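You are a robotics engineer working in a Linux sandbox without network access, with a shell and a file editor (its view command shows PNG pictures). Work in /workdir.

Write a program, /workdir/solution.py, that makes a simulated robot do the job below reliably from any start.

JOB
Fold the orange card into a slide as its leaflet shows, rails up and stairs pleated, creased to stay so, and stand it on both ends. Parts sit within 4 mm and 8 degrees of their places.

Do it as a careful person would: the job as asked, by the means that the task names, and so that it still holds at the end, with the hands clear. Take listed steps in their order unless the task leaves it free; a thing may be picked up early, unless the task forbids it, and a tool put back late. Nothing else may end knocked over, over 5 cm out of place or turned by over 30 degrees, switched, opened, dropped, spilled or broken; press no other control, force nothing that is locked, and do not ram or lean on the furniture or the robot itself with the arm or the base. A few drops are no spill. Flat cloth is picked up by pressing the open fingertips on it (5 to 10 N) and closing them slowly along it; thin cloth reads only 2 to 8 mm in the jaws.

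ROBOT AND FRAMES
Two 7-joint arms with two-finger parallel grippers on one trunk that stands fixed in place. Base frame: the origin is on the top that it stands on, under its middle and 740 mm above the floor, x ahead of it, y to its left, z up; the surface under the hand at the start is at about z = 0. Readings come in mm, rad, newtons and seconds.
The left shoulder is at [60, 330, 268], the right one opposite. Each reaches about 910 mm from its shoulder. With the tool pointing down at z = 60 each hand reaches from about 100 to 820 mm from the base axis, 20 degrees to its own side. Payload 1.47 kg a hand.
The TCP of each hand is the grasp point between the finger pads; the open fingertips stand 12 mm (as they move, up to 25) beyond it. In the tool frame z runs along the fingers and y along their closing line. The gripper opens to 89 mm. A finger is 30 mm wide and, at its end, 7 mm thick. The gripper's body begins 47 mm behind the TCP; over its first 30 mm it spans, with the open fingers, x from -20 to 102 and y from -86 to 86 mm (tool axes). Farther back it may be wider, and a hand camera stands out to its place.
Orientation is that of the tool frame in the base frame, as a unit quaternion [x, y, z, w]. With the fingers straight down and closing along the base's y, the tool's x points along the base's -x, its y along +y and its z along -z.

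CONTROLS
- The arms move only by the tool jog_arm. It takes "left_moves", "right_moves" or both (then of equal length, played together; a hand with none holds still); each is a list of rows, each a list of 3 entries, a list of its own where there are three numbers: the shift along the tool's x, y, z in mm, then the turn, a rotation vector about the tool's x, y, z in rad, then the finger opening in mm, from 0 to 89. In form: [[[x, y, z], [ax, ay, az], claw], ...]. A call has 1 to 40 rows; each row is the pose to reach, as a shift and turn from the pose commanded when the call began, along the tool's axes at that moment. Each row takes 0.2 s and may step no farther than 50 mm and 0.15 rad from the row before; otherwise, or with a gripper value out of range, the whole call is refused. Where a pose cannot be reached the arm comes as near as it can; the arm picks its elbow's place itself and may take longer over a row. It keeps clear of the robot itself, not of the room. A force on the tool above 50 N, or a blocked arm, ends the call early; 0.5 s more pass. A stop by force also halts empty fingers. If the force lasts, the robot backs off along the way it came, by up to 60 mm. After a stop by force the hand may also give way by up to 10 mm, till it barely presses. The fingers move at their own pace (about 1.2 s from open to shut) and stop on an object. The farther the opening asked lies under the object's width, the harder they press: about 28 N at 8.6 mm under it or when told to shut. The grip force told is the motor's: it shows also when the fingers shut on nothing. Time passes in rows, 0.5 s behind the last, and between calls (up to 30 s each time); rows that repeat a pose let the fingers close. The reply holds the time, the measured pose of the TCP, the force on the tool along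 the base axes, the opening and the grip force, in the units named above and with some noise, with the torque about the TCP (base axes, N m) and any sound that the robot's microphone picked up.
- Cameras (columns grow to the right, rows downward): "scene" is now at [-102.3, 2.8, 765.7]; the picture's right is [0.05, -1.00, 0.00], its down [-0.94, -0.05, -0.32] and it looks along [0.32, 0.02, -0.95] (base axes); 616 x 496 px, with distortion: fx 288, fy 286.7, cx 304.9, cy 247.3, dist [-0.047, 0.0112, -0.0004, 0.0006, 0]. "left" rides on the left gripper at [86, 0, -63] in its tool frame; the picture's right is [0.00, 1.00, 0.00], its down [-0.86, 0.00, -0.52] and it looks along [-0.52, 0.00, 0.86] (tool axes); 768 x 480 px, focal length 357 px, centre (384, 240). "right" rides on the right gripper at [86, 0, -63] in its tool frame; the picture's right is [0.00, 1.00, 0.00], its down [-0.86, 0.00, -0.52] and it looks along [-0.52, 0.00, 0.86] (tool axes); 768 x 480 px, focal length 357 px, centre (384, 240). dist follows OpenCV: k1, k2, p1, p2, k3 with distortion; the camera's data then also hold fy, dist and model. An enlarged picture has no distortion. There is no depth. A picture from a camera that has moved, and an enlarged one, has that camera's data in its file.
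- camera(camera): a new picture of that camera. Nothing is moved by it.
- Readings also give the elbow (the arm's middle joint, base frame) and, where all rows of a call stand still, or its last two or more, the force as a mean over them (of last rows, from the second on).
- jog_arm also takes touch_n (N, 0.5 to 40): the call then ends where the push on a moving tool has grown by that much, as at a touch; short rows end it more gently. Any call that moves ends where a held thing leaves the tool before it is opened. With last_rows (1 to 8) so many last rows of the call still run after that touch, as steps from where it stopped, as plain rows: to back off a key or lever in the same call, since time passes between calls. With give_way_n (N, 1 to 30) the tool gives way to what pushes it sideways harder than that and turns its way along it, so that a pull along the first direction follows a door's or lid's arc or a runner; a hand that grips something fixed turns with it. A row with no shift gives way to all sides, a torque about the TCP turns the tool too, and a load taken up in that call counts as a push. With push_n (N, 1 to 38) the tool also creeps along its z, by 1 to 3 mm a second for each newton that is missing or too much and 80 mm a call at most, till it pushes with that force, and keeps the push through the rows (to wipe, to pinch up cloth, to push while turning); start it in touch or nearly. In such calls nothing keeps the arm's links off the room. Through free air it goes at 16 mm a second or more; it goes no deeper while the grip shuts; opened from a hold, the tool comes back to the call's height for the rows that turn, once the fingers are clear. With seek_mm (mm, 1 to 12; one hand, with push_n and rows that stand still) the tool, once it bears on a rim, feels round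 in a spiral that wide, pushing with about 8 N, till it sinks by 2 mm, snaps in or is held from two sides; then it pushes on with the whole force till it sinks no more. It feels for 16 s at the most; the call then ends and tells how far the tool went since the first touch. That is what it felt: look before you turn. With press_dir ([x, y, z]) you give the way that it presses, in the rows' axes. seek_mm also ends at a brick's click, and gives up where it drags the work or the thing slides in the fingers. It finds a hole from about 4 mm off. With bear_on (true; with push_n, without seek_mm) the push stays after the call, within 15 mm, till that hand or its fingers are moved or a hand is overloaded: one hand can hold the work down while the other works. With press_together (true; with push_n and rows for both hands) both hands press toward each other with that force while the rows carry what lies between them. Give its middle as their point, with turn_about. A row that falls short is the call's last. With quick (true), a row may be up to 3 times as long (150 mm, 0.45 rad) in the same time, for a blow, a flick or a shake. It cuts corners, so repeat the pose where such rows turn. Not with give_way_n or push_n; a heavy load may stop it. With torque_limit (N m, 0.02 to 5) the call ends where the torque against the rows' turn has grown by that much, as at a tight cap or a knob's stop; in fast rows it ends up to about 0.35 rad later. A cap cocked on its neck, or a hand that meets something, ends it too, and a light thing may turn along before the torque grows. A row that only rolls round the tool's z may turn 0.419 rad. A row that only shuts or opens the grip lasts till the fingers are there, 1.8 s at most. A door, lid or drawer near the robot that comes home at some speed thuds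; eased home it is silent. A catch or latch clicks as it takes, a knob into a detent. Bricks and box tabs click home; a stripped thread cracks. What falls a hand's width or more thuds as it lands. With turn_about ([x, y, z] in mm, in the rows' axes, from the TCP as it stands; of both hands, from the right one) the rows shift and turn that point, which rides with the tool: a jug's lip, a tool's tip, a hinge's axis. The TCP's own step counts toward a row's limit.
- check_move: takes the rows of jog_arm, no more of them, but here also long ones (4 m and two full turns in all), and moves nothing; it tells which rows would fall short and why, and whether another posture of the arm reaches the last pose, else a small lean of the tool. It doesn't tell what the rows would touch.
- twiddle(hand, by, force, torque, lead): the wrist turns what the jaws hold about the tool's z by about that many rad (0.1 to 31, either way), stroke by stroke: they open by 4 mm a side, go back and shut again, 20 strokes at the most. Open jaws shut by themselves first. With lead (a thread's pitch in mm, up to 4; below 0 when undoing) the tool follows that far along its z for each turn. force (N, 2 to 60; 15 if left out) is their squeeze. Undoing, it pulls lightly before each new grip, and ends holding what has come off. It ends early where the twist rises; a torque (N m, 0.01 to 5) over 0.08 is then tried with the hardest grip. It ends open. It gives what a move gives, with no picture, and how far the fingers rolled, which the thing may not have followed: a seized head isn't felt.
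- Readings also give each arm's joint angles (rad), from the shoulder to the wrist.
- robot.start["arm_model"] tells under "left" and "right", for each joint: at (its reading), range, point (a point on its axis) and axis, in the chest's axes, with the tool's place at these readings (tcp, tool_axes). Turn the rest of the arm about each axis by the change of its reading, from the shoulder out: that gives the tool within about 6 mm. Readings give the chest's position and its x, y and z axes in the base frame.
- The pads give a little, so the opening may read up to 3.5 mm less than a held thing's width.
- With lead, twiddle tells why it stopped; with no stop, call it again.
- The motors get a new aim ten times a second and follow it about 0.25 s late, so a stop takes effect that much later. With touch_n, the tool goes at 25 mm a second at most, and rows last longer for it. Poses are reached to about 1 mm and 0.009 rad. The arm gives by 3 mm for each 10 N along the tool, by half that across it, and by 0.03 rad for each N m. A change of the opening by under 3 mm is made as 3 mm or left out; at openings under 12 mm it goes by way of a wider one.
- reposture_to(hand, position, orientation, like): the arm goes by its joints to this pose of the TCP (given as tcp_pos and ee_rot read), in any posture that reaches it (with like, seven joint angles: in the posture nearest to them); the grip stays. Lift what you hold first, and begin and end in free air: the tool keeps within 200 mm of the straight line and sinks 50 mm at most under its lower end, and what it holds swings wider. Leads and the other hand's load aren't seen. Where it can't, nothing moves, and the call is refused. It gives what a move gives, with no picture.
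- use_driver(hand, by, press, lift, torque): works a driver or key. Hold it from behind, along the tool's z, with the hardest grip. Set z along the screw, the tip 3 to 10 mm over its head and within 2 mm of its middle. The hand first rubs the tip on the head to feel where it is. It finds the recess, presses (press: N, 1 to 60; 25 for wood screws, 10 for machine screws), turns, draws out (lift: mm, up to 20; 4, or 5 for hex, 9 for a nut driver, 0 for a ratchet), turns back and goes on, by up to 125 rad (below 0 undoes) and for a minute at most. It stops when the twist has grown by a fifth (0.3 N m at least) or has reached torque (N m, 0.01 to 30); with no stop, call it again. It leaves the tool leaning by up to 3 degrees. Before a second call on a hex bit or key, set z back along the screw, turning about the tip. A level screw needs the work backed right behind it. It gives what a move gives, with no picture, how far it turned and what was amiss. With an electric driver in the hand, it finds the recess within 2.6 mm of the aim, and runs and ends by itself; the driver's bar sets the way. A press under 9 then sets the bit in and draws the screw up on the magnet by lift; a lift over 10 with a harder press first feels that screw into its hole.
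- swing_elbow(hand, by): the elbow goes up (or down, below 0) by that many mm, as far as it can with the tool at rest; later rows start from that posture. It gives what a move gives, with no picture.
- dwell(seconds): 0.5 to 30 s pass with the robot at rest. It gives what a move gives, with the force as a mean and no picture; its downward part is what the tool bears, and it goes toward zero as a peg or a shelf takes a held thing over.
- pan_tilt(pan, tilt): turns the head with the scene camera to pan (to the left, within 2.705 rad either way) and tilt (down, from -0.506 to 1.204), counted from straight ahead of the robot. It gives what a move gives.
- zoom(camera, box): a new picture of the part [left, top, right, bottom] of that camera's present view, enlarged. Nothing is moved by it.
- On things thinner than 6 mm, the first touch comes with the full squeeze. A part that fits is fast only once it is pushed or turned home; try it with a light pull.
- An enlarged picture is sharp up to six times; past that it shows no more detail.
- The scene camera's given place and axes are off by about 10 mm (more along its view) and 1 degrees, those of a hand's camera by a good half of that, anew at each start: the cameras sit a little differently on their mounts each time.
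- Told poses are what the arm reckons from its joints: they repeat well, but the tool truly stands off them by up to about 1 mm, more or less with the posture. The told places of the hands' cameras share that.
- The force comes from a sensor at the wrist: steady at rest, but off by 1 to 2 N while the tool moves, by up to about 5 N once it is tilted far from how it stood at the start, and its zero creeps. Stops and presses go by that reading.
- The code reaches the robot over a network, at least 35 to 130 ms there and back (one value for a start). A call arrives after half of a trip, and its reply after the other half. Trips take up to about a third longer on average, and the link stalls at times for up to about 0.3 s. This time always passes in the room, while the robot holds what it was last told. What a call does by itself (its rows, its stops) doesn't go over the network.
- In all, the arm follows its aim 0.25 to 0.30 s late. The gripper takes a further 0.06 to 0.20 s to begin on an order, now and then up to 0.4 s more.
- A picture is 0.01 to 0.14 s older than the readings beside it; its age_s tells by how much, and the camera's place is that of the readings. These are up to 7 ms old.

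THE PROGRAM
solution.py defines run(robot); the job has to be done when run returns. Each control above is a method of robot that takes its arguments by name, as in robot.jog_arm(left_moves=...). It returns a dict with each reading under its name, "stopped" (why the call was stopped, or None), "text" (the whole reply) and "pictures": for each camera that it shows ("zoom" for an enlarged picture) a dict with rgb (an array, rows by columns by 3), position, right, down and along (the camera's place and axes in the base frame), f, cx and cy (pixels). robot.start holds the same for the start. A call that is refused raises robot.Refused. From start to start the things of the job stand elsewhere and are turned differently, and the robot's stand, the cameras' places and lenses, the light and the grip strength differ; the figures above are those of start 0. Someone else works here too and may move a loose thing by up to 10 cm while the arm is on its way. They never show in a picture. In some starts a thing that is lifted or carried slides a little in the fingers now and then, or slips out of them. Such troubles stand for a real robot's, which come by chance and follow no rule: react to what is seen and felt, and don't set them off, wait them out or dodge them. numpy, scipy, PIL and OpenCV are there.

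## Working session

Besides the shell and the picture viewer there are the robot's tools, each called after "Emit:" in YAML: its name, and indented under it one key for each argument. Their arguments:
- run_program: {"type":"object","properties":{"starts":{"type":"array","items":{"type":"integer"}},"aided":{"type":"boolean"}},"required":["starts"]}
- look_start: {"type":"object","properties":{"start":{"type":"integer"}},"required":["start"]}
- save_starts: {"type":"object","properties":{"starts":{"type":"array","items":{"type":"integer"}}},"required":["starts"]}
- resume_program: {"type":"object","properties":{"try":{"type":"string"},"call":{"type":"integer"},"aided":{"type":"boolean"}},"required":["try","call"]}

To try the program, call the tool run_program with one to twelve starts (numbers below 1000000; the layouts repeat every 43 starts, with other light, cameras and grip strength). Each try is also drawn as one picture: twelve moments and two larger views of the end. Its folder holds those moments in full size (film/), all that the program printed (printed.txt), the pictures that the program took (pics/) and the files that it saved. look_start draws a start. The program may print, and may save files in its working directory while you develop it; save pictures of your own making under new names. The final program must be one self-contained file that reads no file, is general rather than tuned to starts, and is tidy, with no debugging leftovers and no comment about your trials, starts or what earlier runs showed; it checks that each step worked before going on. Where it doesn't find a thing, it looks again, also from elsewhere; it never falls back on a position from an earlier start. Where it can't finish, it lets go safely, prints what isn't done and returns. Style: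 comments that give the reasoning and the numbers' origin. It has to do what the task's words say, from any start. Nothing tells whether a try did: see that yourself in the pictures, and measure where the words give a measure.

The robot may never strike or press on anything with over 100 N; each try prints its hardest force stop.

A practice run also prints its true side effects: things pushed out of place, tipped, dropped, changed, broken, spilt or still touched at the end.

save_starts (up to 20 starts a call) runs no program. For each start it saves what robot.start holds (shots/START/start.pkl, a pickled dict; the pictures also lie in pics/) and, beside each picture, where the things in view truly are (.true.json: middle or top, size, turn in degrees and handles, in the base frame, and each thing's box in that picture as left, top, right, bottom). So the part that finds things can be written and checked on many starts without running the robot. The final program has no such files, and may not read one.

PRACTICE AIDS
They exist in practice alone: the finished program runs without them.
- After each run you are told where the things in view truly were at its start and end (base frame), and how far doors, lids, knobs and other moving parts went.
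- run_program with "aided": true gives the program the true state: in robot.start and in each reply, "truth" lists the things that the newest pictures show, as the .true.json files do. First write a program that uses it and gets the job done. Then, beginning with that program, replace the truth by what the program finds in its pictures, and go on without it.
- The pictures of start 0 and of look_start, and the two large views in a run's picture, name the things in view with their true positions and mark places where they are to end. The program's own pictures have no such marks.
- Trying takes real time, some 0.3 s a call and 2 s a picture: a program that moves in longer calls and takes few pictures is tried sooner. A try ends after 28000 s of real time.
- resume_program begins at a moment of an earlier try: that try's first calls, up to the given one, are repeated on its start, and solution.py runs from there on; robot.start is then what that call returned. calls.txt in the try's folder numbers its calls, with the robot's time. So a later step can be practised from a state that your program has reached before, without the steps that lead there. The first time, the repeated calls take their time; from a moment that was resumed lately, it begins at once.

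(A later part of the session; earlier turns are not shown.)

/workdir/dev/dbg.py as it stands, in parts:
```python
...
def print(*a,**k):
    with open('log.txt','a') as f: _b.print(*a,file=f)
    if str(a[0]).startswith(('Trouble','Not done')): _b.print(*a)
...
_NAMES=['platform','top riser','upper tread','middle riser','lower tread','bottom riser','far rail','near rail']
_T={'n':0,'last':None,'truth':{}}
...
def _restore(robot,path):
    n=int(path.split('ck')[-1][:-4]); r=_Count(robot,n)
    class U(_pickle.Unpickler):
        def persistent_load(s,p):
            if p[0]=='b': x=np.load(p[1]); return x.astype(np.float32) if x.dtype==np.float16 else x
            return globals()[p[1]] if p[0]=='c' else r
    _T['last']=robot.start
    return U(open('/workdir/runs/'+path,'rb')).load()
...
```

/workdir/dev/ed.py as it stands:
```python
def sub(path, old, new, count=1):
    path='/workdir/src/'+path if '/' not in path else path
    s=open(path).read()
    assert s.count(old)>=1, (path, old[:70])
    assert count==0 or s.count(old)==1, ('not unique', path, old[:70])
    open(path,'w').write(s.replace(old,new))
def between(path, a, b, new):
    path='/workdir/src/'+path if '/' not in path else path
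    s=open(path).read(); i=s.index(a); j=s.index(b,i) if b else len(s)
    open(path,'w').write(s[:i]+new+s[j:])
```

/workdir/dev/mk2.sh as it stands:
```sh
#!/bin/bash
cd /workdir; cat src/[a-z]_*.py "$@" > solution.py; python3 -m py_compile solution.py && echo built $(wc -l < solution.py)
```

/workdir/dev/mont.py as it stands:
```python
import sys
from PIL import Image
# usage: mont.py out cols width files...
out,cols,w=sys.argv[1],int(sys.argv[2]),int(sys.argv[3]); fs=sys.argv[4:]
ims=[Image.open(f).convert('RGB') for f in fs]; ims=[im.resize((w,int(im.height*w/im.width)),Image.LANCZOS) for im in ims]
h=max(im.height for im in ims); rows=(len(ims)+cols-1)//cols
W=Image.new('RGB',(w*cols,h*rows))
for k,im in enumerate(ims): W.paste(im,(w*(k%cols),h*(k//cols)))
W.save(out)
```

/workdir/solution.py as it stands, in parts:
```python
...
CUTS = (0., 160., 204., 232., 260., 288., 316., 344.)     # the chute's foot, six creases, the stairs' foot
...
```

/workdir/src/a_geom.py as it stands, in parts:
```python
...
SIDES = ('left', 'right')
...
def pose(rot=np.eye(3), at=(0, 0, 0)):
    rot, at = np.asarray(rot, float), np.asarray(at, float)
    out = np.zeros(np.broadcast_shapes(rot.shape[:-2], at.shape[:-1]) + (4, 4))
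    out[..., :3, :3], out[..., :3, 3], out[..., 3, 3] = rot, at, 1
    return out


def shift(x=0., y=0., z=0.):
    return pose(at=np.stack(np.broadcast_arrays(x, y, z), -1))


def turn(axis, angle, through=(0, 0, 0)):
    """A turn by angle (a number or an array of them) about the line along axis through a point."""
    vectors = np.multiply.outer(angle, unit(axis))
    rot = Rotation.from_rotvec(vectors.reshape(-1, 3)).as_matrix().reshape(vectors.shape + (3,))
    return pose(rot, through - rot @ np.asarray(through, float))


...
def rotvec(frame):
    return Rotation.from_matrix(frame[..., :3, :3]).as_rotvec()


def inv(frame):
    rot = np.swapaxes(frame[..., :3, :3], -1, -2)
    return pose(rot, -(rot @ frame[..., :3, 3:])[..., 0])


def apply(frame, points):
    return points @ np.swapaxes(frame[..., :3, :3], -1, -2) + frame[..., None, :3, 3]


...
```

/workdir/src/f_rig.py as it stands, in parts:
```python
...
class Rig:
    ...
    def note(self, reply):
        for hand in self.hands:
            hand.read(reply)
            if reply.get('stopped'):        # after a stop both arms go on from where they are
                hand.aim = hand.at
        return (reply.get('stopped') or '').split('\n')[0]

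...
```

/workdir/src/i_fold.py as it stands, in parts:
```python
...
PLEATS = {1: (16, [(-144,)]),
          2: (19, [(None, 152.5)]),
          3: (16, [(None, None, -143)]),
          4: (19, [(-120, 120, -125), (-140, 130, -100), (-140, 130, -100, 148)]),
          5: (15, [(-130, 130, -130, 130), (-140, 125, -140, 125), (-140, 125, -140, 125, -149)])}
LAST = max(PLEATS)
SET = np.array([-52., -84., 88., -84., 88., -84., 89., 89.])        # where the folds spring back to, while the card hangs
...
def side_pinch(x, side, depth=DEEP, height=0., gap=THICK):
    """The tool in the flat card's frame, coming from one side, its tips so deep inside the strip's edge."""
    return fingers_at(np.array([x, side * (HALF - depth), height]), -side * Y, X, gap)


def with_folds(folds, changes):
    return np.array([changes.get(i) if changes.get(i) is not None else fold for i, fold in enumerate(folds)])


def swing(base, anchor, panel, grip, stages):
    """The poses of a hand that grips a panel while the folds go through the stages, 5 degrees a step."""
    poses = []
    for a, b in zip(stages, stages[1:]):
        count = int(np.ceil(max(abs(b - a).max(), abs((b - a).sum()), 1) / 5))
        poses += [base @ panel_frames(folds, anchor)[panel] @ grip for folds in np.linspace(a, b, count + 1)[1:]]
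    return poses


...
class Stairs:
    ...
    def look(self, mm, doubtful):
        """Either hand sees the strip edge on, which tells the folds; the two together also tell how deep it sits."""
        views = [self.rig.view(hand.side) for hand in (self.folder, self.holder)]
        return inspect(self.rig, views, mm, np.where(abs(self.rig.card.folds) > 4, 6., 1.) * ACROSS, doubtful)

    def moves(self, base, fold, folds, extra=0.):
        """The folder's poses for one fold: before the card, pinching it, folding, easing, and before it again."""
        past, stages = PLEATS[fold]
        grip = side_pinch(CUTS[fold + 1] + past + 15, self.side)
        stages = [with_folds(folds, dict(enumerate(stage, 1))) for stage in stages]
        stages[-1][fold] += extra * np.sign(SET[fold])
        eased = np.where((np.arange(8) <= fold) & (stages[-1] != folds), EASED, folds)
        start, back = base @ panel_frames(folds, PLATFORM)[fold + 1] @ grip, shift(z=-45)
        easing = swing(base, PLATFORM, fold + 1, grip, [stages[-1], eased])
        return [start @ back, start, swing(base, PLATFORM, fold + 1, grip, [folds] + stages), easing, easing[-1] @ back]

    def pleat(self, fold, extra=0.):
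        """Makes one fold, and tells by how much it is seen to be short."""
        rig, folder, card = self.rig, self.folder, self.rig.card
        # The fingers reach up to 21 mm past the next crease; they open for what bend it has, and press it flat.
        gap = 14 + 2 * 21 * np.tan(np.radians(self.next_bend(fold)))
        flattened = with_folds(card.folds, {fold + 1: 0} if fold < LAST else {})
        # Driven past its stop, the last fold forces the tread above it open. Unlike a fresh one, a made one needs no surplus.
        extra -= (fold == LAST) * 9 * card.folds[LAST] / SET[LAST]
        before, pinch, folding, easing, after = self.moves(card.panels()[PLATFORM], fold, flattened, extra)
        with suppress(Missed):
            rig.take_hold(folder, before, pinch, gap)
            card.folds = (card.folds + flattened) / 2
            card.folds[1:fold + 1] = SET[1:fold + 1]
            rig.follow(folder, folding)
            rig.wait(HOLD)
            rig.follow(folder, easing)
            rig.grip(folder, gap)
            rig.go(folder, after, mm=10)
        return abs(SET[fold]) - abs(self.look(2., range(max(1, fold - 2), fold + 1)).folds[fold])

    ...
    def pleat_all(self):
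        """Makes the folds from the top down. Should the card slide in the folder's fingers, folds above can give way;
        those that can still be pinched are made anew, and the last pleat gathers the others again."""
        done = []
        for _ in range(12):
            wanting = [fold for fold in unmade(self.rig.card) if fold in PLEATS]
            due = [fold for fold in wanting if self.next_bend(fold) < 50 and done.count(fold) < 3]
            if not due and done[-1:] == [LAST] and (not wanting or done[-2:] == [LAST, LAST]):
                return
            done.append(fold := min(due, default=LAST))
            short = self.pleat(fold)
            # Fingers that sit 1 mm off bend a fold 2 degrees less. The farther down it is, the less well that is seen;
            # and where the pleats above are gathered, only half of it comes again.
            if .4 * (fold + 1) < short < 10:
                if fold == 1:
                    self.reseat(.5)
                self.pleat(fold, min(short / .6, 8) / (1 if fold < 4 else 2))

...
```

```bash
cd /workdir; cat runs/088_start133/log.txt | cut -c1-150 | head -40; cat runs/087_start133/log.txt | cut -c1-150 | head -30; awk '$2>560 {printf "%s:%s:%s ", $1,$2,substr($4,1,3)}' runs/090_start183/calls.txt; cat runs/090_start183/printed.txt
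```

```text
> pleat [5] t639 call 313
    3 [-49.6, -102.0, 99.3, -92.3, 100.2, -2.0, 87.9, 88.6] gaps [2.0, 2.0] off 0.2 0.005
    6 [-49.6, -115.8, 110.2, -102.7, 113.4, -3.3, 87.9, 88.6] gaps [2.0, 2.0] off 0.7 0.004
    9 [-49.6, -129.7, 122.8, -114.9, 126.8, -4.8, 87.9, 88.6] gaps [2.0, 2.0] off 0.4 0.004
    12 [-49.6, -137.5, 124.9, -123.0, 131.0, -6.0, 87.9, 88.6] gaps [2.0, 2.0] off 0.6 0.004
    15 [-49.6, -139.9, 118.5, -130.2, 131.6, -5.0, 87.9, 88.6] gaps [2.0, 2.0] off 0.3 0.008
    18 [-49.6, -138.6, 120.2, -140.0, 127.6, -9.2, 87.9, 88.6] gaps [2.0, 2.0] off 0.3 0.006
    21 [-49.6, -140.0, 125.8, -140.0, 121.3, -21.7, 87.9, 88.6] gaps [2.0, 2.0] off 0.7 0.004
    24 [-49.6, -140.0, 124.1, -140.0, 123.3, -37.1, 87.9, 88.6] gaps [2.0, 2.0] off 0.5 0.002
    27 [-49.6, -140.0, 123.9, -140.0, 123.6, -52.3, 87.9, 88.6] gaps [2.0, 2.0] off 0.6 0.006
    30 [-49.6, -140.0, 124.5, -140.0, 123.8, -67.8, 87.9, 88.6] gaps [2.0, 2.0] off 0.5 0.004
    33 [-49.6, -140.0, 124.2, -140.0, 124.2, -82.7, 87.9, 88.6] gaps [2.0, 2.0] off 0.7 0.006
    36 [-49.6, -140.0, 124.6, -140.0, 123.7, -97.6, 87.9, 88.6] gaps [2.0, 2.0] off 0.3 0.006
    39 [-49.6, -139.9, 124.4, -140.0, 123.9, -112.5, 87.9, 88.6] gaps [2.0, 2.0] off 0.3 0.003
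    42 [-49.6, -140.0, 124.7, -140.0, 123.4, -127.2, 87.9, 88.6] gaps [2.0, 2.0] off 0.8 0.005
    45 [-49.6, -140.0, 127.6, -140.0, 118.6, -140.0, 87.9, 88.6] gaps [2.0, 2.0] off 0.8 0.003
    47 [-49.6, -140.0, 135.2, -140.0, 100.7, -140.0, 87.9, 88.6] gaps [2.0, 2.0] off 1.4 0.002
    3 [-49.6, -130.6, 127.8, -140.0, 108.6, -134.8, 87.9, 88.6] gaps [2.0, 2.0] off 0.4 0.004
    6 [-49.6, -117.8, 118.1, -139.1, 107.6, -122.5, 87.9, 88.6] gaps [2.0, 2.0] off 0.4 0.005
    9 [-49.6, -112.5, 113.3, -128.8, 105.1, -115.9, 87.9, 88.6] gaps [2.0, 2.0] off 0.7 0.002
    12 [-49.6, -108.5, 109.0, -116.4, 102.6, -110.5, 87.9, 88.6] gaps [2.0, 2.0] off 0.5 0.006
    15 [-49.6, -102.7, 104.0, -105.3, 98.8, -103.6, 87.9, 88.6] gaps [2.0, 2.0] off 0.7 0.003
    18 [-49.6, -96.9, 99.3, -95.4, 95.1, -95.9, 87.9, 88.6] gaps [2.0, 2.0] off 0.9 0.003
    21 [-49.6, -89.7, 94.0, -87.6, 92.0, -87.4, 87.9, 88.6] gaps [2.0, 2.0] off 0.3 0.001
 fit1 t693 n2 match 0.98 moved [-0.  -0.6  0.2] [0.  0.1 0. ] chute err [ 0.3 -0.7  0. ] end err [ 0.2 -0.3 -0.1]
     folds [-50.4 -86.1  89.4 -83.2  86.1 -82.8  86.7  85.9] true [-49.6, -86.3, 88.9, -84.5, 87.7, -83.5, 87.9, 88.6]
END [-50.4 -86.1  89.4 -83.2  86.1 -82.8  86.7  85.9]
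> pleat [5] t675 call 324
    4 [-49.6, -107.7, 99.9, -88.0, 109.2, -93.3, 87.9, 88.6] gaps [2.0, 2.0] off 0.6 0.004
    8 [-49.6, -127.2, 108.7, -90.8, 131.1, -103.8, 87.9, 88.6] gaps [2.0, 2.0] off 0.8 0.007
    12 [-49.6, -138.8, 112.5, -97.7, 140.8, -110.2, 87.9, 88.6] gaps [2.0, 2.0] off 0.4 0.002
    16 [-49.6, -140.0, 102.9, -112.7, 146.3, -110.0, 87.9, 88.6] gaps [2.0, 2.0] off 0.4 0.004
    20 [-49.6, -140.0, 107.5, -120.7, 141.7, -120.7, 87.9, 88.6] gaps [2.0, 2.0] off 0.3 0.006
    24 [-49.6, -138.8, 115.2, -133.2, 134.6, -128.7, 87.9, 88.6] gaps [2.0, 2.0] off 0.1 0.007
    28 [-49.6, -137.9, 121.5, -140.0, 126.6, -140.0, 87.9, 88.6] gaps [2.0, 2.0] off 0.6 0.002
    31 [-49.6, -140.0, 142.4, -140.0, 93.5, -140.0, 87.9, 88.6] gaps [2.0, 2.0] off 1.0 0.004
    4 [-49.6, -126.1, 128.7, -140.0, 102.8, -129.2, 87.9, 88.6] gaps [2.0, 2.0] off 0.5 0.002
    8 [-49.6, -113.9, 118.3, -134.1, 104.2, -118.2, 87.9, 88.6] gaps [2.0, 2.0] off 0.5 0.004
    12 [-49.6, -107.5, 109.6, -116.1, 101.3, -111.3, 87.9, 88.6] gaps [2.0, 2.0] off 0.8 0.004
    16 [-49.6, -100.3, 102.8, -101.8, 97.4, -102.0, 87.9, 88.6] gaps [2.0, 2.0] off 0.8 0.005
    20 [-49.6, -91.7, 96.2, -90.5, 93.1, -90.9, 87.9, 88.6] gaps [2.0, 2.0] off 0.5 0.003
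    21 [-49.6, -89.2, 94.5, -87.7, 91.8, -88.3, 87.9, 88.6] gaps [2.0, 2.0] off 0.8 0.001
 fit1 t718 n2 match 0.97 moved [ 0.2 -0.2 -0.1] [0.  0.  0.1] chute err [ 0.3 -0.7  0.1] end err [ 0.1 -0.1 -0. ]
     folds [-50.4 -86.   89.4 -83.5  86.3 -82.9  86.7  85.9] true [-49.6, -86.3, 88.9, -84.5, 87.7, -83.6, 87.9, 88.6]
END [-50.4 -86.   89.4 -83.5  86.3 -82.9  86.7  85.9]
274:566.0:jog 275:578.6:dwe 276:581.6:jog 277:583.0:jog 278:584.8:jog 279:584.9:cam 280:585.0:cam 281:586.1:jog 282:587.7:jog 283:589.3:jog 284:593.0:jog 285:605.5:dwe 286:608.7:jog 287:610.2:jog 288:612.0:jog 289:612.1:cam 290:612.1:cam 291:613.5:jog 292:615.1:jog 293:616.7:jog 294:625.4:jog 295:627.0:jog 296:639.6:dwe 297:642.6:jog 298:644.4:jog 299:646.2:jog 300:646.2:cam 301:646.3:cam 302:647.5:jog 303:649.1:jog 304:650.5:jog 305:659.2:jog 306:661.2:jog 307:673.7:dwe 308:678.8:jog 309:680.2:jog 310:682.0:jog 311:682.0:cam 312:682.1:cam 313:683.3:jog 314:685.2:jog 315:686.8:jog 316:693.4:jog 317:706.0:dwe 318:710.6:jog 319:712.0:jog 320:713.8:jog 321:713.9:cam 322:714.0:cam 323:715.4:jog 324:717.0:jog 325:718.6:jog 326:726.2:jog 327:738.7:dwe 328:743.4:jog 329:744.8:jog 330:746.6:jog 331:746.6:cam 332:746.7:cam 333:748.0:jog 334:749.6:jog 335:751.2:jog 336:758.6:jog 337:771.4:dwe 338:776.2:jog 339:777.4:jog 340:779.2:jog 341:779.2:cam 342:779.3:cam 343:785.3:jog 344:787.1:jog 345:788.7:jog 346:789.9:jog 347:791.9:jog 348:792.0:cam 349:792.0:cam 350:793.7:rep 351:795.1:rep 352:797.2:rep 353:798.6:rep 354:798.6:cam 355:802.1:rep 356:803.3:rep 357:804.7:rep 358:804.7:cam 359:807.0:jog 360:807.2:cam 361:808.3:jog 362:809.9:jog 363:810.0:cam 364:811.1:jog 365:811.1:cam 366:812.2:jog 367:812.3:cam 368:813.4:jog 369:813.5:cam 370:815.1:jog 371:816.5:jog 372:819.7:jog 373:819.8:cam 374:821.6:jog 375:823.0:rep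 376:824.5:rep 377:826.7:rep 378:828.1:rep 379:829.6:rep The slide stands on both ends.
The top riser is folded by 81 degrees where the leaflet shows 94.
The middle riser is folded by 82 degrees where the leaflet shows 94.
The lower tread is folded by 70 degrees where the leaflet shows 94.
The bottom riser is folded by 80 degrees where the leaflet shows 94.
```

```bash
cd /workdir; cat > dev/r8.py <<'E'
def run(robot):
    s=robot.start
    hands={k:pose(Rotation.from_quat(s[k+'_ee_rot']).as_matrix(),s[k+'_tcp_pos']) for k in SIDES}
    T={}
    for cam in SIDES:
        t=robot.camera(camera=cam)['truth']
        for th in (t['things'] if isinstance(t,dict) else t): T[th['name'].replace('orange card slide ','')]=th
    _b.print([T.get(n,{}).get('now') for n in _NAMES], [s[k+'_finger_gap'] for k in SIDES], [s[k+'_ft_force'] for k in SIDES])
    for k in SIDES:
        for n in ('platform','lower tread','bottom riser'):
            if n in T: _b.print(k,n,apply(inv(hands[k]),np.array([T[n]['centre']],float))[0])
    _b.print('rel',(inv(hands['left'])@hands['right'])[:3,3],np.degrees(rotvec(inv(hands['left'])@hands['right']@turn(X,np.pi))))
E
dev/mk2.sh dev/dbg.py dev/r8.py
```

```text
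built 2039
```

Emit:
resume_program:
  try: "090_start183"
  call: 304
  aided: true

```text
start 183: the program ran to its end; ended at 651 s after 2 calls; force stops 0; side effects: card slide platform is still touched; card slide bottom riser is still touched; picture: runs/096_start183/film.png
truly, at the start (base frame, mm): orange card slide middle [133.0, -7.0, 1.0], turned -70.0 degrees; slide leaflet middle [360.0, -171.0, 133.0], turned -80.0 degrees; orange card slide bottom riser middle [218.0, -243.0, 1.0], turned to -0.0 degrees (shut -94.0, open 0.0); orange card slide far rail middle [164.0, 3.0, 1.0], turned to 0.0 degrees (shut 92.0, open 0.0); orange card slide lower tread middle [209.0, -216.0, 1.0], turned to -0.0 degrees (shut 94.0, open 0.0); orange card slide middle riser middle [199.0, -190.0, 1.0], turned to -0.0 degrees (shut -94.0, open 0.0); orange card slide upper tread middle [189.0, -164.0, 1.0], turned to -0.0 degrees (shut 94.0, open 0.0); orange card slide top riser middle [180.0, -137.0, 1.0], turned to -0.0 degrees (shut -94.0, open 0.0); orange card slide platform middle [168.0, -103.0, 1.0], turned to -0.0 degrees (shut -42.0, open 0.0); orange card slide near rail middle [103.0, -19.0, 1.0], turned to 0.0 degrees (shut 92.0, open 0.0)
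truly, at the end (base frame, mm): orange card slide middle [347.0, 120.0, 479.0], turned 0.0 degrees; orange card slide platform middle [421.0, 120.0, 540.0], turned to -49.7 degrees (shut -42.0, open 0.0); orange card slide bottom riser middle [518.0, 121.0, 489.0], turned to 0.6 degrees (shut -94.0, open 0.0); orange card slide top riser middle [444.0, 121.0, 526.0], turned to -86.2 degrees (shut -94.0, open 0.0); orange card slide lower tread middle [491.0, 121.0, 486.0], turned to 86.8 degrees (shut 94.0, open 0.0); orange card slide upper tread middle [459.0, 121.0, 512.0], turned to 87.7 degrees (shut 94.0, open 0.0); orange card slide middle riser middle [475.0, 121.0, 499.0], turned to -83.8 degrees (shut -94.0, open 0.0); orange card slide near rail middle [342.0, 96.0, 485.0], turned to 87.4 degrees (shut 92.0, open 0.0); orange card slide far rail middle [341.0, 145.0, 485.0], turned to 87.8 degrees (shut 92.0, open 0.0)
truly, parts that move: orange card slide bottom riser turns from -94 (shut) to 0 (open) degrees: -0 at the start, -0.1 to 0.6 on the way, 0.6 at the end; orange card slide far rail turns from 92 (shut) to 0 (open) degrees: 0 at the start, 0 to 147.4 on the way, 87.8 at the end; orange card slide lower tread turns from 94 (shut) to 0 (open) degrees: -0 at the start, -0.3 to 148.7 on the way, 86.8 at the end; orange card slide middle riser turns from -94 (shut) to 0 (open) degrees: -0 at the start, -140 to 0.5 on the way, -83.8 at the end; orange card slide upper tread turns from 94 (shut) to 0 (open) degrees: -0 at the start, -4.4 to 153.7 on the way, 87.7 at the end; orange card slide top riser turns from -94 (shut) to 0 (open) degrees: -0 at the start, -140 to -0 on the way, -86.2 at the end; orange card slide platform turns from -42 (shut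) to 0 (open) degrees: -0 at the start, -86.3 to -0 on the way, -49.7 at the end; orange card slide near rail turns from 92 (shut) to 0 (open) degrees: 0 at the start, -1.1 to 146.6 on the way, 87.4 at the end
[-49.7, -86.2, 87.7, -83.8, 86.8, 0.6, 87.8, 87.4] [1.9, 1.9] [[0.7, 0.1, -0.5], [1.0, 0.2, 0.2]]
left platform [-107.7   60.5   35. ]
left lower tread [-42.8   0.4  34.8]
left bottom riser [-15.7   1.   35.1]
right platform [ 4.2 -0.2 34.5]
right lower tread [74.2 53.8 35.6]
right bottom riser [101.2  50.8  35.6]
rel [-112.4   60.7   69.4] [ 0.1 -0.8 -5.2]
```

Emit:
resume_program:
  try: "090_start183"
  call: 306
  aided: true

```text
start 183: the program ran to its end; ended at 661 s after 2 calls; force stops 0; side effects: card slide platform is still touched; card slide bottom riser is still touched; card slide top riser is still touched; picture: runs/097_start183/film.png
truly, at the start (base frame, mm): orange card slide middle [133.0, -7.0, 1.0], turned -70.0 degrees; slide leaflet middle [360.0, -171.0, 133.0], turned -80.0 degrees; orange card slide bottom riser middle [218.0, -243.0, 1.0], turned to -0.0 degrees (shut -94.0, open 0.0); orange card slide far rail middle [164.0, 3.0, 1.0], turned to 0.0 degrees (shut 92.0, open 0.0); orange card slide lower tread middle [209.0, -216.0, 1.0], turned to -0.0 degrees (shut 94.0, open 0.0); orange card slide middle riser middle [199.0, -190.0, 1.0], turned to -0.0 degrees (shut -94.0, open 0.0); orange card slide upper tread middle [189.0, -164.0, 1.0], turned to -0.0 degrees (shut 94.0, open 0.0); orange card slide top riser middle [180.0, -137.0, 1.0], turned to -0.0 degrees (shut -94.0, open 0.0); orange card slide platform middle [168.0, -103.0, 1.0], turned to -0.0 degrees (shut -42.0, open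 0.0); orange card slide near rail middle [103.0, -19.0, 1.0], turned to 0.0 degrees (shut 92.0, open 0.0)
truly, at the end (base frame, mm): orange card slide middle [347.0, 120.0, 481.0], turned 0.0 degrees; orange card slide platform middle [421.0, 120.0, 542.0], turned to -49.7 degrees (shut -42.0, open 0.0); orange card slide bottom riser middle [432.0, 121.0, 488.0], turned to -140.0 degrees (shut -94.0, open 0.0); orange card slide top riser middle [432.0, 120.0, 533.0], turned to -139.9 degrees (shut -94.0, open 0.0); orange card slide lower tread middle [435.0, 121.0, 497.0], turned to 110.6 degrees (shut 94.0, open 0.0); orange card slide upper tread middle [435.0, 120.0, 522.0], turned to 129.3 degrees (shut 94.0, open 0.0); orange card slide middle riser middle [437.0, 120.0, 512.0], turned to -140.0 degrees (shut -94.0, open 0.0); orange card slide far rail middle [341.0, 144.0, 488.0], turned to 87.8 degrees (shut 92.0, open 0.0); orange card slide near rail middle [342.0, 95.0, 487.0], turned to 87.4 degrees (shut 92.0, open 0.0)
truly, parts that move: orange card slide bottom riser turns from -94 (shut) to 0 (open) degrees: -0 at the start, -140 to 0.6 on the way, -140 at the end; orange card slide far rail turns from 92 (shut) to 0 (open) degrees: 0 at the start, 0 to 87.8 on the way, 87.8 at the end; orange card slide lower tread turns from 94 (shut) to 0 (open) degrees: -0 at the start, -0 to 126.4 on the way, 110.6 at the end; orange card slide middle riser turns from -94 (shut) to 0 (open) degrees: -0 at the start, -140 to -0 on the way, -140 at the end; orange card slide upper tread turns from 94 (shut) to 0 (open) degrees: -0 at the start, -0 to 129.3 on the way, 129.3 at the end; orange card slide top riser turns from -94 (shut) to 0 (open) degrees: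 -0 at the start, -139.9 to -0 on the way, -139.9 at the end; orange card slide platform turns from -42 (shut) to 0 (open) degrees: -0 at the start, -49.7 to -0 on the way, -49.7 at the end; orange card slide near rail turns from 92 (shut) to 0 (open) degrees: 0 at the start, 0 to 87.4 on the way, 87.4 at the end
[-49.7, -139.9, 129.3, -140.0, 110.6, -140.0, 87.8, 87.4] [1.9, 1.9] [[1.5, 1.1, -5.3], [0.3, -1.2, 5.0]]
left platform [ -4.7 -54.6  35.3]
left lower tread [-18.3  -9.5  34.7]
left bottom riser [-15.2  -0.5  34.8]
right platform [ 4.1  0.2 34.9]
right lower tread [18.  45.3 35.5]
right bottom riser [14.9 54.2 35.4]
rel [ -0.3 -54.8  70.1] [  0.8   0.1 179.7]
```

```bash
cd /workdir; dev/mk2.sh
```

```text
built 1898
```

```bash
cd /workdir; cd runs/090_start183/pics; ls *.png | tail -26 | tr '\n' ' '
```

```text
308_left.png 309_right.png 319_left.png 320_right.png 329_left.png 330_right.png 342_left.png 343_right.png 354_left.png 355_right.png 364_left.png 365_right.png 375_left.png 376_right.png 386_left.png 387_right.png 393_right.png 394_left.png 400_left.png 404_left.png 406_left.png 409_left.png 411_left.png 413_left.png 415_left.png 419_left.png 
```

```bash
cd /workdir/runs/090_start183/pics; python3 ../../../dev/mont.py /tmp/m.png 4 400 342_left.png 354_left.png 364_left.png 375_left.png 343_right.png 355_right.png 365_right.png 376_right.png; cat ../../../dev/fits.py; sed -n 1,222p ../../../src/e_view.py
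```

```text
exec(open('/workdir/dev/data.py').read())
class H:
    def __init__(s,side): s.side=side
def load_fit(run,n):
    """the n-th fit of a logged run: card, views, args, truth"""
    f=open('/workdir/runs/'+run+'/fits.pkl','rb')
    while (r:=pickle.load(f))['n']!=n: pass
    pics={}
    for j in sorted(glob.glob('/workdir/runs/'+run+'/pics/*.json')):
        if 'true' not in j: pics[j]=json.load(open(j))
    hands={s:H(s) for s in SIDES}; hands[None]=None; cams={}; views=[]; used=''
    cands=[[j for j,p in pics.items() if np.allclose(p['position'],v['told'][:3,3],atol=.01) and np.allclose(p['along'],v['told'][:3,2],atol=1e-4)] for v in r['views']]
    for v,c in zip(r['views'],cands):
        j=min([x for x in c if x>used] or c); used=j
        p=dict(pics[j]); p['rgb']=np.array(Image.open(j[:-5]+'.png').convert('RGB'))
        k,off,cover,wood=v['cam']
        if k not in cams: cams[k]=Camera(1,1); cams[k].offset,cams[k].cover,cams[k].wood=off,cover,wood
        views.append(View(p,cams[k],v['balls'],{hands[s]:x for s,x in v['hands'].items()})); views[-1].name=os.path.basename(j)
    fr,fo,an,ho=r['card']
    return Card(fr,fo,an,hands[ho]),views,r['a'],r['truth']
def first_fit(run,word='> __init__'):
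    L=open('/workdir/runs/'+run+'/log.txt').read().splitlines(); i=next(i for i,l in enumerate(L) if l.startswith(word))
    return int(next(l for l in L[i:] if l.startswith(' fit')).split()[0][3:])
# ----------------------------------------------------------------------------------------------- seeing

def warmth(rgb):
    """Red over blue, which shadow does not change. By lamp and camera it is 0.4 to 0.75 for the table's wood; floor,
    leaflet and robot lie 0.25 to 0.45 under that, and the card 0.8 over it."""
    return np.log((rgb[..., 0] + 6.) / (rgb[..., 2] + 6.))


def commonest(values, low, high):
    counts, edges = np.histogram(values, np.arange(low, high, .02))
    return edges[ndimage.uniform_filter1d(counts, 3, mode='constant').argmax()] + .01


class Camera:
    """How a camera truly sits on its mount, as far as the pictures so far tell, and how warm wood looks to it."""

    def __init__(self, mm, degrees):
        self.offset, self.wood = np.zeros(6), None
        self.cover = np.diag(np.repeat([mm, np.radians(degrees)], 3) ** 2)


class View:
    """One picture without distortion, with the balls that may hide things in it and the hands' poses."""

    def __init__(self, picture, camera, balls, hands):
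        self.camera, self.balls, self.hands = camera, balls, hands
        self.told = pose(np.c_[picture['right'], picture['down'], picture['along']], picture['position'])
        self.focal = np.array([picture['f'], picture.get('fy') or picture['f']])
        self.centre = np.array([picture['cx'], picture['cy']]) - .5
        rgb = picture['rgb']
        if picture.get('dist') is not None:
            matrix = np.vstack([np.c_[np.diag(self.focal), self.centre], Z])
            rgb = cv2.undistort(rgb, matrix, np.array(picture['dist'], float))
        self.rgb = cv2.GaussianBlur(rgb.astype(np.float32), (0, 0), .7)
        self.warmth = warmth(self.rgb)

    @property
    def frame(self):
        return self.told @ twist(self.camera.offset)

    def pixels(self, local):
        """Where points given in the camera's own frame show."""
        return self.centre + self.focal * local[..., :2] / np.maximum(local[..., 2:], 1e-3)

    def project(self, points):
        return self.pixels(apply(inv(self.frame), points))

    def inside(self, pixels, border=2):
        return ((pixels > border) & (pixels < np.array(self.warmth.shape[::-1]) - 1 - border)).all(-1)

    def hidden(self, points, slack):
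        """Whether a ball of the robot, grown by slack, stands between the camera and each point."""
        eye = self.frame[:3, 3]
        offsets, radii = self.balls[:, :3] - eye, self.balls[:, 3] + slack
        far = np.linalg.norm(points - eye, axis=-1, keepdims=True)
        along, squares = (points - eye) / far @ offsets.T, (offsets ** 2).sum(-1)
        housing = squares < (radii + 10) ** 2
        return (~housing & (along > 0) & (along < far + radii / 2) & (squares - along ** 2 < radii ** 2)).any(-1)

    @staticmethod
    def sample(image, pixels):
        pixels = np.clip(pixels, -10, 10000).astype(np.float32)
        return cv2.remap(image, pixels[..., 0], pixels[..., 1], cv2.INTER_LINEAR, borderMode=cv2.BORDER_REPLICATE)

    def from_above(self):
        """The warmth of each cell of the table's plane."""
        pixels = self.project(GRID)
        return np.where(self.inside(pixels, 4), self.sample(self.warmth, pixels), -9)

    def wood_and_orange(self):
        excess = self.from_above() - self.camera.wood
        return (excess > -.14) & (excess < .4), excess >= .4


RIM = rim_points(5.)
PRISMS = np.array([np.vstack([corners + Z * THICK / 2, corners - Z * THICK / 2]) for corners in PANELS])


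def outline_points(view, panels):
    """The points of the card's rims that make its outline in the view; panels are poses in the camera's frame.

    Gives their panels, their places on the flat card, and the outline's outward direction in the picture."""
    panel, place, along, _ = RIM

    def local(points):
        return apply(panels[panel], points[:, None])[:, 0]

    tangent = view.pixels(local(place + along)) - view.pixels(local(place))
    normal = unit(tangent[:, ::-1] * (1, -1) + 1e-9)
    # Either side of a rim may be outline, and then it is the edge of that face which lies farther out.
    outer = np.sign(((view.pixels(local(place + Z)) - view.pixels(local(place))) * normal).sum(-1))[:, None] * Z * THICK / 2
    ahead = local(place)[:, 2] > 25
    panel, place, normal = np.tile(panel, 2), np.vstack([place + outer, place - outer]), np.vstack([normal, -normal])
    pixels = view.pixels(local(place))
    drawn = np.zeros(view.warmth.shape, np.uint8)
    for corners in apply(panels, PRISMS):
        hull = cv2.convexHull(np.int32(8 * np.clip(view.pixels(corners), -20000, 20000)))
        cv2.fillConvexPoly(drawn, hull, 1, shift=3)
    keep = np.tile(ahead, 2) & view.inside(pixels, 4)
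    keep &= ~view.sample(drawn, pixels[:, None] + normal[:, None] * np.array([[2.], [5.]])).any(1)
    keep &= ~view.hidden(apply(view.frame, local(place)), 2.)
    return panel[keep], place[keep], normal[keep]


def find_edges(view, pixels, normal, reach):
    """How far along each normal, within its reach (in pixels), orange ends, and how clearly it does."""
    steps = reach[:, None] * np.linspace(-1.5, 1.5, 49)
    across = pixels[:, None] + steps[..., None] * normal[:, None]
    excess = view.sample(view.warmth, across) - view.camera.wood
    # Close under a lamp the card's red runs into the camera's ceiling, which takes up to 0.5 off its warmth.
    excess += .3 * np.clip((view.sample(view.rgb, across)[..., 0] - 220) / 35, 0, 1)
    orange = np.clip((excess - .25) / .3, 0, 1)
    drop = ndimage.correlate1d(orange, np.repeat([1, 0, -1], [7, 1, 7]) / 7, axis=1, mode='nearest')
    best = (drop * np.exp(-np.linspace(-1.5, 1.5, 49) ** 2 / 2))[:, 8:-8].argmax(1) + 8
    rows = np.arange(len(best))
    found = steps[rows, best]
    # Warmth is no linear measure in a blurred edge. The share of the card's colour in 6 pixels across it is.
    for _ in range(2):
        across = found[:, None] + np.linspace(-3, 3, 13)
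        rgb = view.sample(view.rgb, pixels[:, None] + across[..., None] * normal[:, None])
        contrast = rgb[:, 0] - rgb[:, -1]
        share = ((rgb - rgb[:, -1:]) * contrast[:, None]).sum(-1) / ((contrast ** 2).sum(-1, keepdims=True) + 1)
        found = found + np.clip(6 * (share[:, 1:] + share[:, :-1]).mean(1) / 2 - 3, -1.5, 1.5)
    return found, np.clip(2 * drop[rows, best] - .4, 0, 1)


class Card:
    """The card as it is believed to be. frame is the pose of the anchor panel, in the holder's tool frame if any."""

    def __init__(self, frame, folds=FLAT, anchor=CHUTE, holder=None):
        self.frame, self.folds, self.anchor, self.holder = frame, np.array(folds, float), anchor, holder
        self.match, self.merit, self.mounts = 0., -np.inf, []

    def panels(self):
        """The panels' poses in the room, as the holder stands now."""
        return (self.holder.at if self.holder else np.eye(4)) @ self.frame @ panel_frames(self.folds, self.anchor)

    def shadow(self, eye=1e5 * Z):
        """The cells of the table that the card hides from eye."""
        corners = apply(self.panels(), PRISMS)
        mask = np.zeros(GRID.shape[:2], np.uint8)
        for behind in eye + (corners - eye) * eye[2] / (eye[2] - corners[..., 2:]):
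            cv2.fillConvexPoly(mask, cv2.convexHull(np.int32(16 * cell_of(behind)[:, ::-1])), 1, shift=4)
        return mask > 0

    def sought(self, view, near=np.zeros(3)):
        """Slides the card, which lies about the origin, over the table at every heading, as it would look near a place.

        Orange inside its outline and wood around count for it, and the reverse against it; what is hidden does not
        count. Gives the card where it scores best, and that score (up to 1)."""
        wood, orange = view.wood_and_orange()
        signed = orange.astype(np.float32) - wood
        window = tuple(slice(middle - 55, middle + 56) for middle in np.round(cell_of(np.zeros(3))).astype(int))
        found = []
        for yaw in np.radians(np.arange(0, 360, 3)):
            card = Card(turn(Z, yaw) @ self.frame, self.folds, self.anchor)
            inner = card.shadow(view.frame[:3, 3] - near)[window]
            ring = ndimage.binary_dilation(inner, iterations=4) & ~inner
            score = cv2.filter2D(signed, -1, np.float32(inner / inner.sum() - ring / ring.sum()) / 2)
            cell = np.unravel_index(score.argmax(), score.shape)
            found.append((Card(shift(*GRID[cell]) @ card.frame, self.folds, self.anchor), score[cell]))
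        return max(found, key=lambda entry: entry[1])

    def fitted(self, views, sway, bend=0., reach=12.):
        """Fits the card's outline to the views, along with the errors of their cameras' mounts.

        sway (a shift and a turn in the card's axes) and bend (the folds) tell how far off it may be, and reach
        how far in mm its edges are looked for. The result's match is the share of the outline that was found; its
        merit also counts how much of it shows, to tell rival shapes apart. learn() keeps the cameras' errors."""
        cameras = list(dict.fromkeys(view.camera for view in views))
        slots = {camera: slice(14 + 6 * i, 20 + 6 * i) for i, camera in enumerate(cameras)}
        root = block_diag(np.diag(np.r_[sway, bend * np.ones(8)]), *[np.linalg.cholesky(c.cover) for c in cameras])
        pivot = shift(*PANELS[self.anchor].mean(0))

        def card_at(x):
            change = root @ x
            return Card(self.frame @ pivot @ twist(change[:6]) @ inv(pivot), self.folds + change[6:14], self.anchor, self.holder)

        def panels_at(x):
            card, change = card_at(x), root @ x
            panels = card.frame @ panel_frames(card.folds, card.anchor)
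            return [inv(view.frame @ twist(change[slots[view.camera]])) @ view.hands.get(self.holder, np.eye(4)) @ panels
                    for view in views]

        x, unknown = np.zeros(len(root)), np.flatnonzero(np.diag(root))
        for mm in list(np.geomspace(reach, 1.5, 8)) + [1.5]:
            base, nudged = panels_at(x), [panels_at(x + 1e-3 * np.eye(len(x))[i]) for i in unknown]
            parts = []
            for k, view in enumerate(views):
                panel, place, normal = outline_points(view, base[k])
                if not len(panel):
                    continue
                local = apply(np.array([base[k]] + [panels[k] for panels in nudged])[:, panel], place[:, None])[:, :, 0]
                pixels = view.pixels(local)
                span = np.maximum(3, mm * view.focal[0] / local[0, :, 2])
                found, clear = find_edges(view, pixels[0], normal, span)
                # Neighbours err alike, so a point counts as if it were 1 pixel and 0.6 mm off.
                noise = np.hypot(1, .6 * view.focal[0] / local[0, :, 2])
                parts.append((((pixels[1:] - pixels[0]) * normal).sum(-1).T * 1e3, found, clear, span, noise))
            if not parts:
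                return card_at(x)
            rates, found, clear, span, noise = (np.concatenate(column) for column in zip(*parts))
            step = np.zeros(len(unknown))
            for _ in range(4):
                weight = clear / noise ** 2 / (1 + ((found - rates @ step) / (span / 3)) ** 2)
                stiff = rates.T @ (weight[:, None] * rates) + np.eye(len(unknown))
                step = np.linalg.solve(stiff, rates.T @ (weight * found) - x[unknown])
            x[unknown] += step

        card, cover = card_at(x), root[:, unknown] @ np.linalg.inv(stiff) @ root[:, unknown].T
        card.match = np.mean((clear > .3) & (abs(found - rates @ step) < 1.5 * noise))
        card.merit = len(found) * (card.match - .6)
        card.mounts = [(camera, camera.offset + (root @ x)[slot], cover[slot, slot]) for camera, slot in slots.items()]
        return card

    def learn(self):
        # The arms' told poses are off by up to 1 mm, by posture, so the mounts are never taken as better known.
        for camera, offset, cover in self.mounts:
            camera.offset, camera.cover = offset, cover + Camera(.5, .1).cover
        return self
```

View /tmp/m.png

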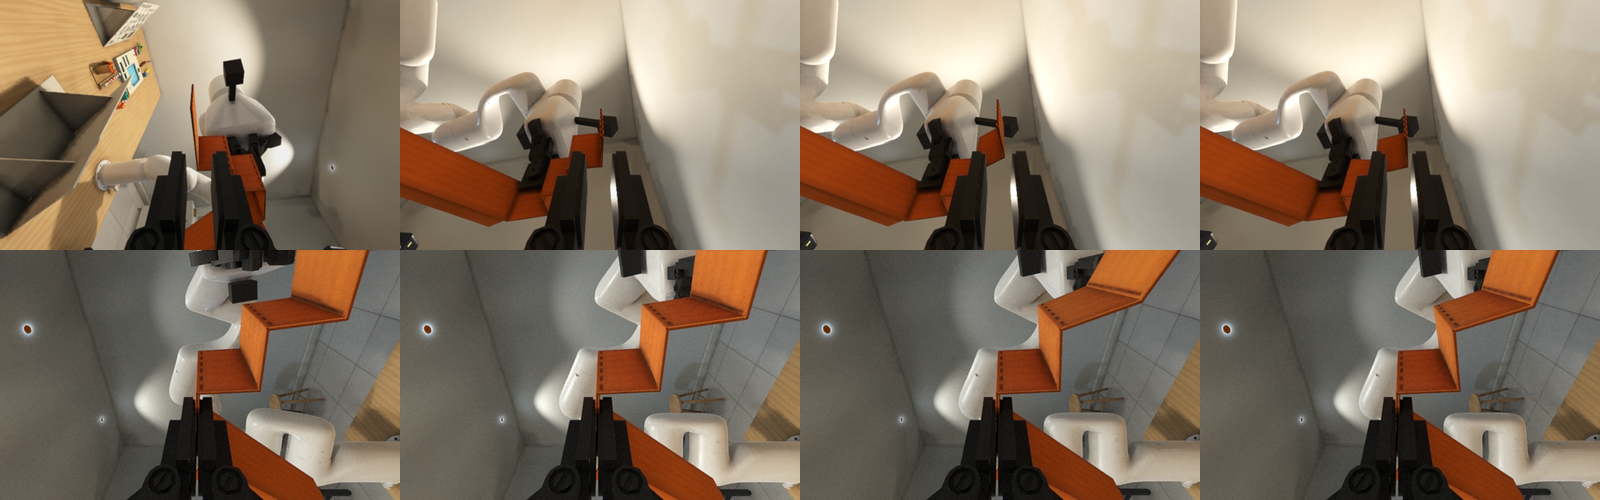

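```bash
cd /workdir
cat > dev/r9.py <<'E'
@_guard
def run(robot):
    stairs=_restore(robot,_CK)[0]; rig=stairs.rig; _T['rig']=rig
    if _SYNC:
        rig.note(robot.start)
        for h in rig.hands: h.aim=h.at
        stairs.holder,stairs.folder=sorted(rig.hands,key=lambda h:h.opening); stairs.side=-stairs.holder.sign
        rig.card.holder=stairs.holder; rig.card.folds[1:6]=_SYNC; stairs.look(3.,[3,4,5])
    old=rig.wait
    def wait(s):
        old(s)
        if s>2:
            t={}
            for cam in SIDES:
                r=rig.robot.camera(camera=cam); t.update({th['name'].replace('orange card slide ','') :th for th in (r['truth']['things'] if isinstance(r['truth'],dict) else r['truth'])})
            print('    held',[t.get(n,{}).get('now') for n in _NAMES[:6]],'F',r['left_ft_force'] if 'left_ft_force' in r else '')
    rig.wait=wait
    moves=stairs.moves
    for stage,off in _TRIALS:
        PLEATS[5]=(15,[stage])
        def m(base,fold,folds,extra=0.):
            b,p,f,e,a=moves(base,fold,folds,0.)
            d=base[:3,:3]@np.array([off[0],0,off[1]])
            f=[shift(*(d*(i+1)/len(f)))@x for i,x in enumerate(f)]
            e=[shift(*(d*(1-(i+1)/len(e))))@x for i,x in enumerate(e)]
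            return [b,p,f,e,a]
        stairs.moves=m
        print('TRIAL',stage,off); stairs.pleat(5)
    print('END',rig.card.folds)
E
cat > /tmp/p.py <<'E'
_CK='085_start133/ck324.pkl'
_SYNC=None
_S=(-140,138,-140,138,-140)
_TRIALS=[(_S,(0,0)),(_S,(2.5,0)),(_S,(-2.5,0)),(_S,(0,-2.5)),(_S,(0,2.5))]
E
dev/mk2.sh dev/dbg.py dev/r9.py /tmp/p.py
```

```text
built 2060
```

Emit:
resume_program:
  try: "085_start133"
  call: 324
  aided: true

```text
start 133: the program ran to its end; ended at 814 s after 60 calls; force stops 0; side effects: card slide platform is still touched; picture: runs/098_start133/film.png
truly, at the start (base frame, mm): orange card slide middle [221.0, 336.0, 1.0], turned 11.0 degrees; slide leaflet middle [274.0, -44.0, 133.0], turned -133.0 degrees
truly, at the end (base frame, mm): orange card slide middle [347.0, 121.0, 478.0], turned 0.0 degrees; orange card slide platform middle [421.0, 120.0, 540.0], turned to -49.6 degrees (shut -42.0, open 0.0); orange card slide top riser middle [444.0, 121.0, 526.0], turned to -86.3 degrees (shut -94.0, open 0.0); orange card slide upper tread middle [459.0, 121.0, 513.0], turned to 88.9 degrees (shut 94.0, open 0.0); orange card slide middle riser middle [475.0, 121.0, 500.0], turned to -84.5 degrees (shut -94.0, open 0.0); orange card slide bottom riser middle [508.0, 122.0, 475.0], turned to -83.6 degrees (shut -94.0, open 0.0); orange card slide lower tread middle [491.0, 121.0, 487.0], turned to 87.7 degrees (shut 94.0, open 0.0); orange card slide near rail middle [342.0, 96.0, 484.0], turned to 88.6 degrees (shut 92.0, open 0.0); orange card slide far rail middle [341.0, 145.0, 484.0], turned to 87.9 degrees (shut 92.0, open 0.0)
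truly, parts that move: orange card slide middle riser turns from -94 (shut) to 0 (open) degrees: -0 at the start, -140 to 1.1 on the way, -84.5 at the end; orange card slide lower tread turns from 94 (shut) to 0 (open) degrees: -0 at the start, -4 to 148.3 on the way, 87.7 at the end; orange card slide upper tread turns from 94 (shut) to 0 (open) degrees: -0 at the start, -9 to 153.3 on the way, 88.9 at the end; orange card slide bottom riser turns from -94 (shut) to 0 (open) degrees: -0 at the start, -140 to 0.6 on the way, -83.6 at the end; orange card slide top riser turns from -94 (shut) to 0 (open) degrees: -0 at the start, -140 to -0 on the way, -86.3 at the end; orange card slide platform turns from -42 (shut) to 0 (open) degrees: -0 at the start, -86.5 to -0 on the way, -49.6 at the end; orange card slide near rail turns from 92 (shut) to 0 (open) degrees: 0 at the start, 0 to 148.7 on the way, 88.6 at the end; orange card slide far rail turns from 92 (shut) to 0 (open) degrees: 0 at the start, 0 to 147.5 on the way, 87.9 at the end
```

```bash
cd /workdir; dev/mk2.sh; d=$(ls -d runs/* | tail -1); grep -v '^ fit\|^>' $d/log.txt | cut -c1-150
```

```text
built 1898
TRIAL (-140, 138, -140, 138, -140) (0, 0)
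    held [-49.6, -139.7, 141.6, -140.0, 132.7, -139.5] F 
     folds [-50.4 -86.1  89.4 -83.4  86.3 -82.7  86.7  85.9] true [-49.6, -86.3, 88.9, -84.5, 87.7, -83.5, 87.9, 88.6]
TRIAL (-140, 138, -140, 138, -140) (2.5, 0)
    held [-49.6, -138.5, 142.0, -140.0, 131.2, -139.7] F 
     folds [-50.4 -86.1  89.5 -83.5  86.3 -82.6  86.7  85.9] true [-49.6, -86.3, 88.9, -84.5, 87.7, -83.5, 87.9, 88.6]
TRIAL (-140, 138, -140, 138, -140) (-2.5, 0)
    held [-49.6, -140.0, 131.1, -140.0, 144.1, -140.0] F 
     folds [-50.4 -86.2  89.4 -83.3  86.2 -82.8  86.7  85.9] true [-49.6, -86.3, 88.9, -84.5, 87.7, -83.6, 87.9, 88.6]
TRIAL (-140, 138, -140, 138, -140) (0, -2.5)
    held [-49.6, -138.7, 138.0, -140.0, 131.4, -135.5] F 
     folds [-50.4 -86.   89.4 -83.4  86.4 -83.   86.7  85.9] true [-49.6, -86.3, 88.9, -84.5, 87.7, -83.6, 87.9, 88.6]
TRIAL (-140, 138, -140, 138, -140) (0, 2.5)
    held [-49.6, -140.0, 140.4, -140.0, 134.8, -140.0] F 
     folds [-50.4 -86.1  89.5 -83.5  86.2 -82.9  86.7  85.9] true [-49.6, -86.3, 88.9, -84.5, 87.7, -83.6, 87.9, 88.6]
END [-50.4 -86.1  89.5 -83.5  86.2 -82.9  86.7  85.9]
```

```bash
cd /workdir; python3 - <<'E'
import sys; sys.path.insert(0,'dev')
from ed import sub
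f='src/i_fold.py'
sub(f,"""def swing(base, anchor, panel, grip, stages):""","""def pleat_stages(fold, folds):
    \"\"\"Once made, the last fold is as soft as the others, and its usual stages can throw the lower tread open. So to make
    it anew all pleats are squeezed at once: the risers to their stop, a tread that has opened to 150 degrees, which
    creases it again, and a sound one to 138, which leaves it as it is.\"\"\"
    if fold == LAST and folds[LAST] < -50:
        upper, lower = np.where(folds[[2, 4]] < 84, 150, 138)
        return [(-140, upper, -140, lower, -140)]
    return PLEATS[fold][1]


def swing(base, anchor, panel, grip, stages):""")
sub(f,"""        past, stages = PLEATS[fold]
        grip = side_pinch(CUTS[fold + 1] + past + 15, self.side)
        stages = [with_folds(folds, dict(enumerate(stage, 1))) for stage in stages]
""","""        grip = side_pinch(CUTS[fold + 1] + PLEATS[fold][0] + 15, self.side)
        stages = [with_folds(folds, dict(enumerate(stage, 1))) for stage in pleat_stages(fold, folds)]
""")
sub(f,"""        # Driven past its stop, the last fold forces the tread above it open. Unlike a fresh one, a made one needs no surplus.
        extra -= (fold == LAST) * 9 * card.folds[LAST] / SET[LAST]
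""","")
sub(f,"""            # and where the pleats above are gathered, only half of it comes again.
            if .4 * (fold + 1) < short < 10:
""","""            # where the pleats above are gathered, only half of it comes again; and the last fold has 9 degrees to spare.
            if fold < LAST and .4 * (fold + 1) < short < 10:
""")
sub(f,"""those that can still be pinched are made anew, and the last pleat gathers the others again.""","""those that can still be pinched are made anew, and the last pleat squeezes the others again.""")
E
cat > dev/r10.py <<'E'
@_guard
def run(robot):
    stairs=_restore(robot,'085_start133/ck324.pkl')[0]; rig=stairs.rig; _T['rig']=rig
    rig.note(robot.start)
    for h in rig.hands: h.aim=h.at
    print('holder',stairs.holder.side,[h.opening for h in rig.hands])
    rig.card.folds[1:6]=[-85.6,95.8,-77.9,54.2,-70.2]; stairs.look(3.,[3,4,5])
    stairs.pleat_all()
    print('END',rig.card.folds)
E
dev/mk2.sh; python3 dev/unused.py; python3 -m pyflakes solution.py; cp solution.py dev/solution_100.py; sed -n '378,384p' runs/086_start133/calls.txt; dev/mk2.sh dev/dbg.py dev/r10.py
```

```text
built 1905
unused run
undefined set()
longest 130
117 # The card's frame lies in its mid-plane: x runs from the chute's foot to the stairs' foot and z stands on
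118 # the printed face. Sizes were measured in enlarged pictures. A fold counts positive towards the printed face.
133 ACROSS = np.arange(8) < 6                        # the folds that run across the strip
255 """The postures (path's steps, starts, 7) in which the tool follows path from each of q, and how much
290 # The robot's own stand as upright boxes with round corners, measured in side views:
495 # Close under a lamp the card's red runs into the camera's ceiling, which takes up to 0.5 off its warmth.
715 """With both hands free of each other, takes their measured poses as the base of the next rows."""
798 starts = np.array([way[-1] for way in stems])
799 ends = starts + unit(targets - starts) * self.random.uniform(.1, 1., (len(stems), 1))
804 new = [stems[i] + [ends[i]] for i in np.flatnonzero(free(starts, ends))]
1236 # Sliding takes 2 N; a card that has run against something ends the stroke.
1312 # A search on the arms' model found these to leave both arms the most room; the later ones serve where a wall is near.
1492 # The upper pad runs 9 mm over the chute, so that the rail's edge cannot slip under it and jam.
1884 def run(robot):
378 777.7 s jog_arm
379 779.4 s jog_arm
380 781.2 s jog_arm
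381 781.2 s camera
382 781.3 s camera
383 782.6 s jog_arm
384 784.2 s jog_arm
built 2043
python3.13: No module named pyflakes
```

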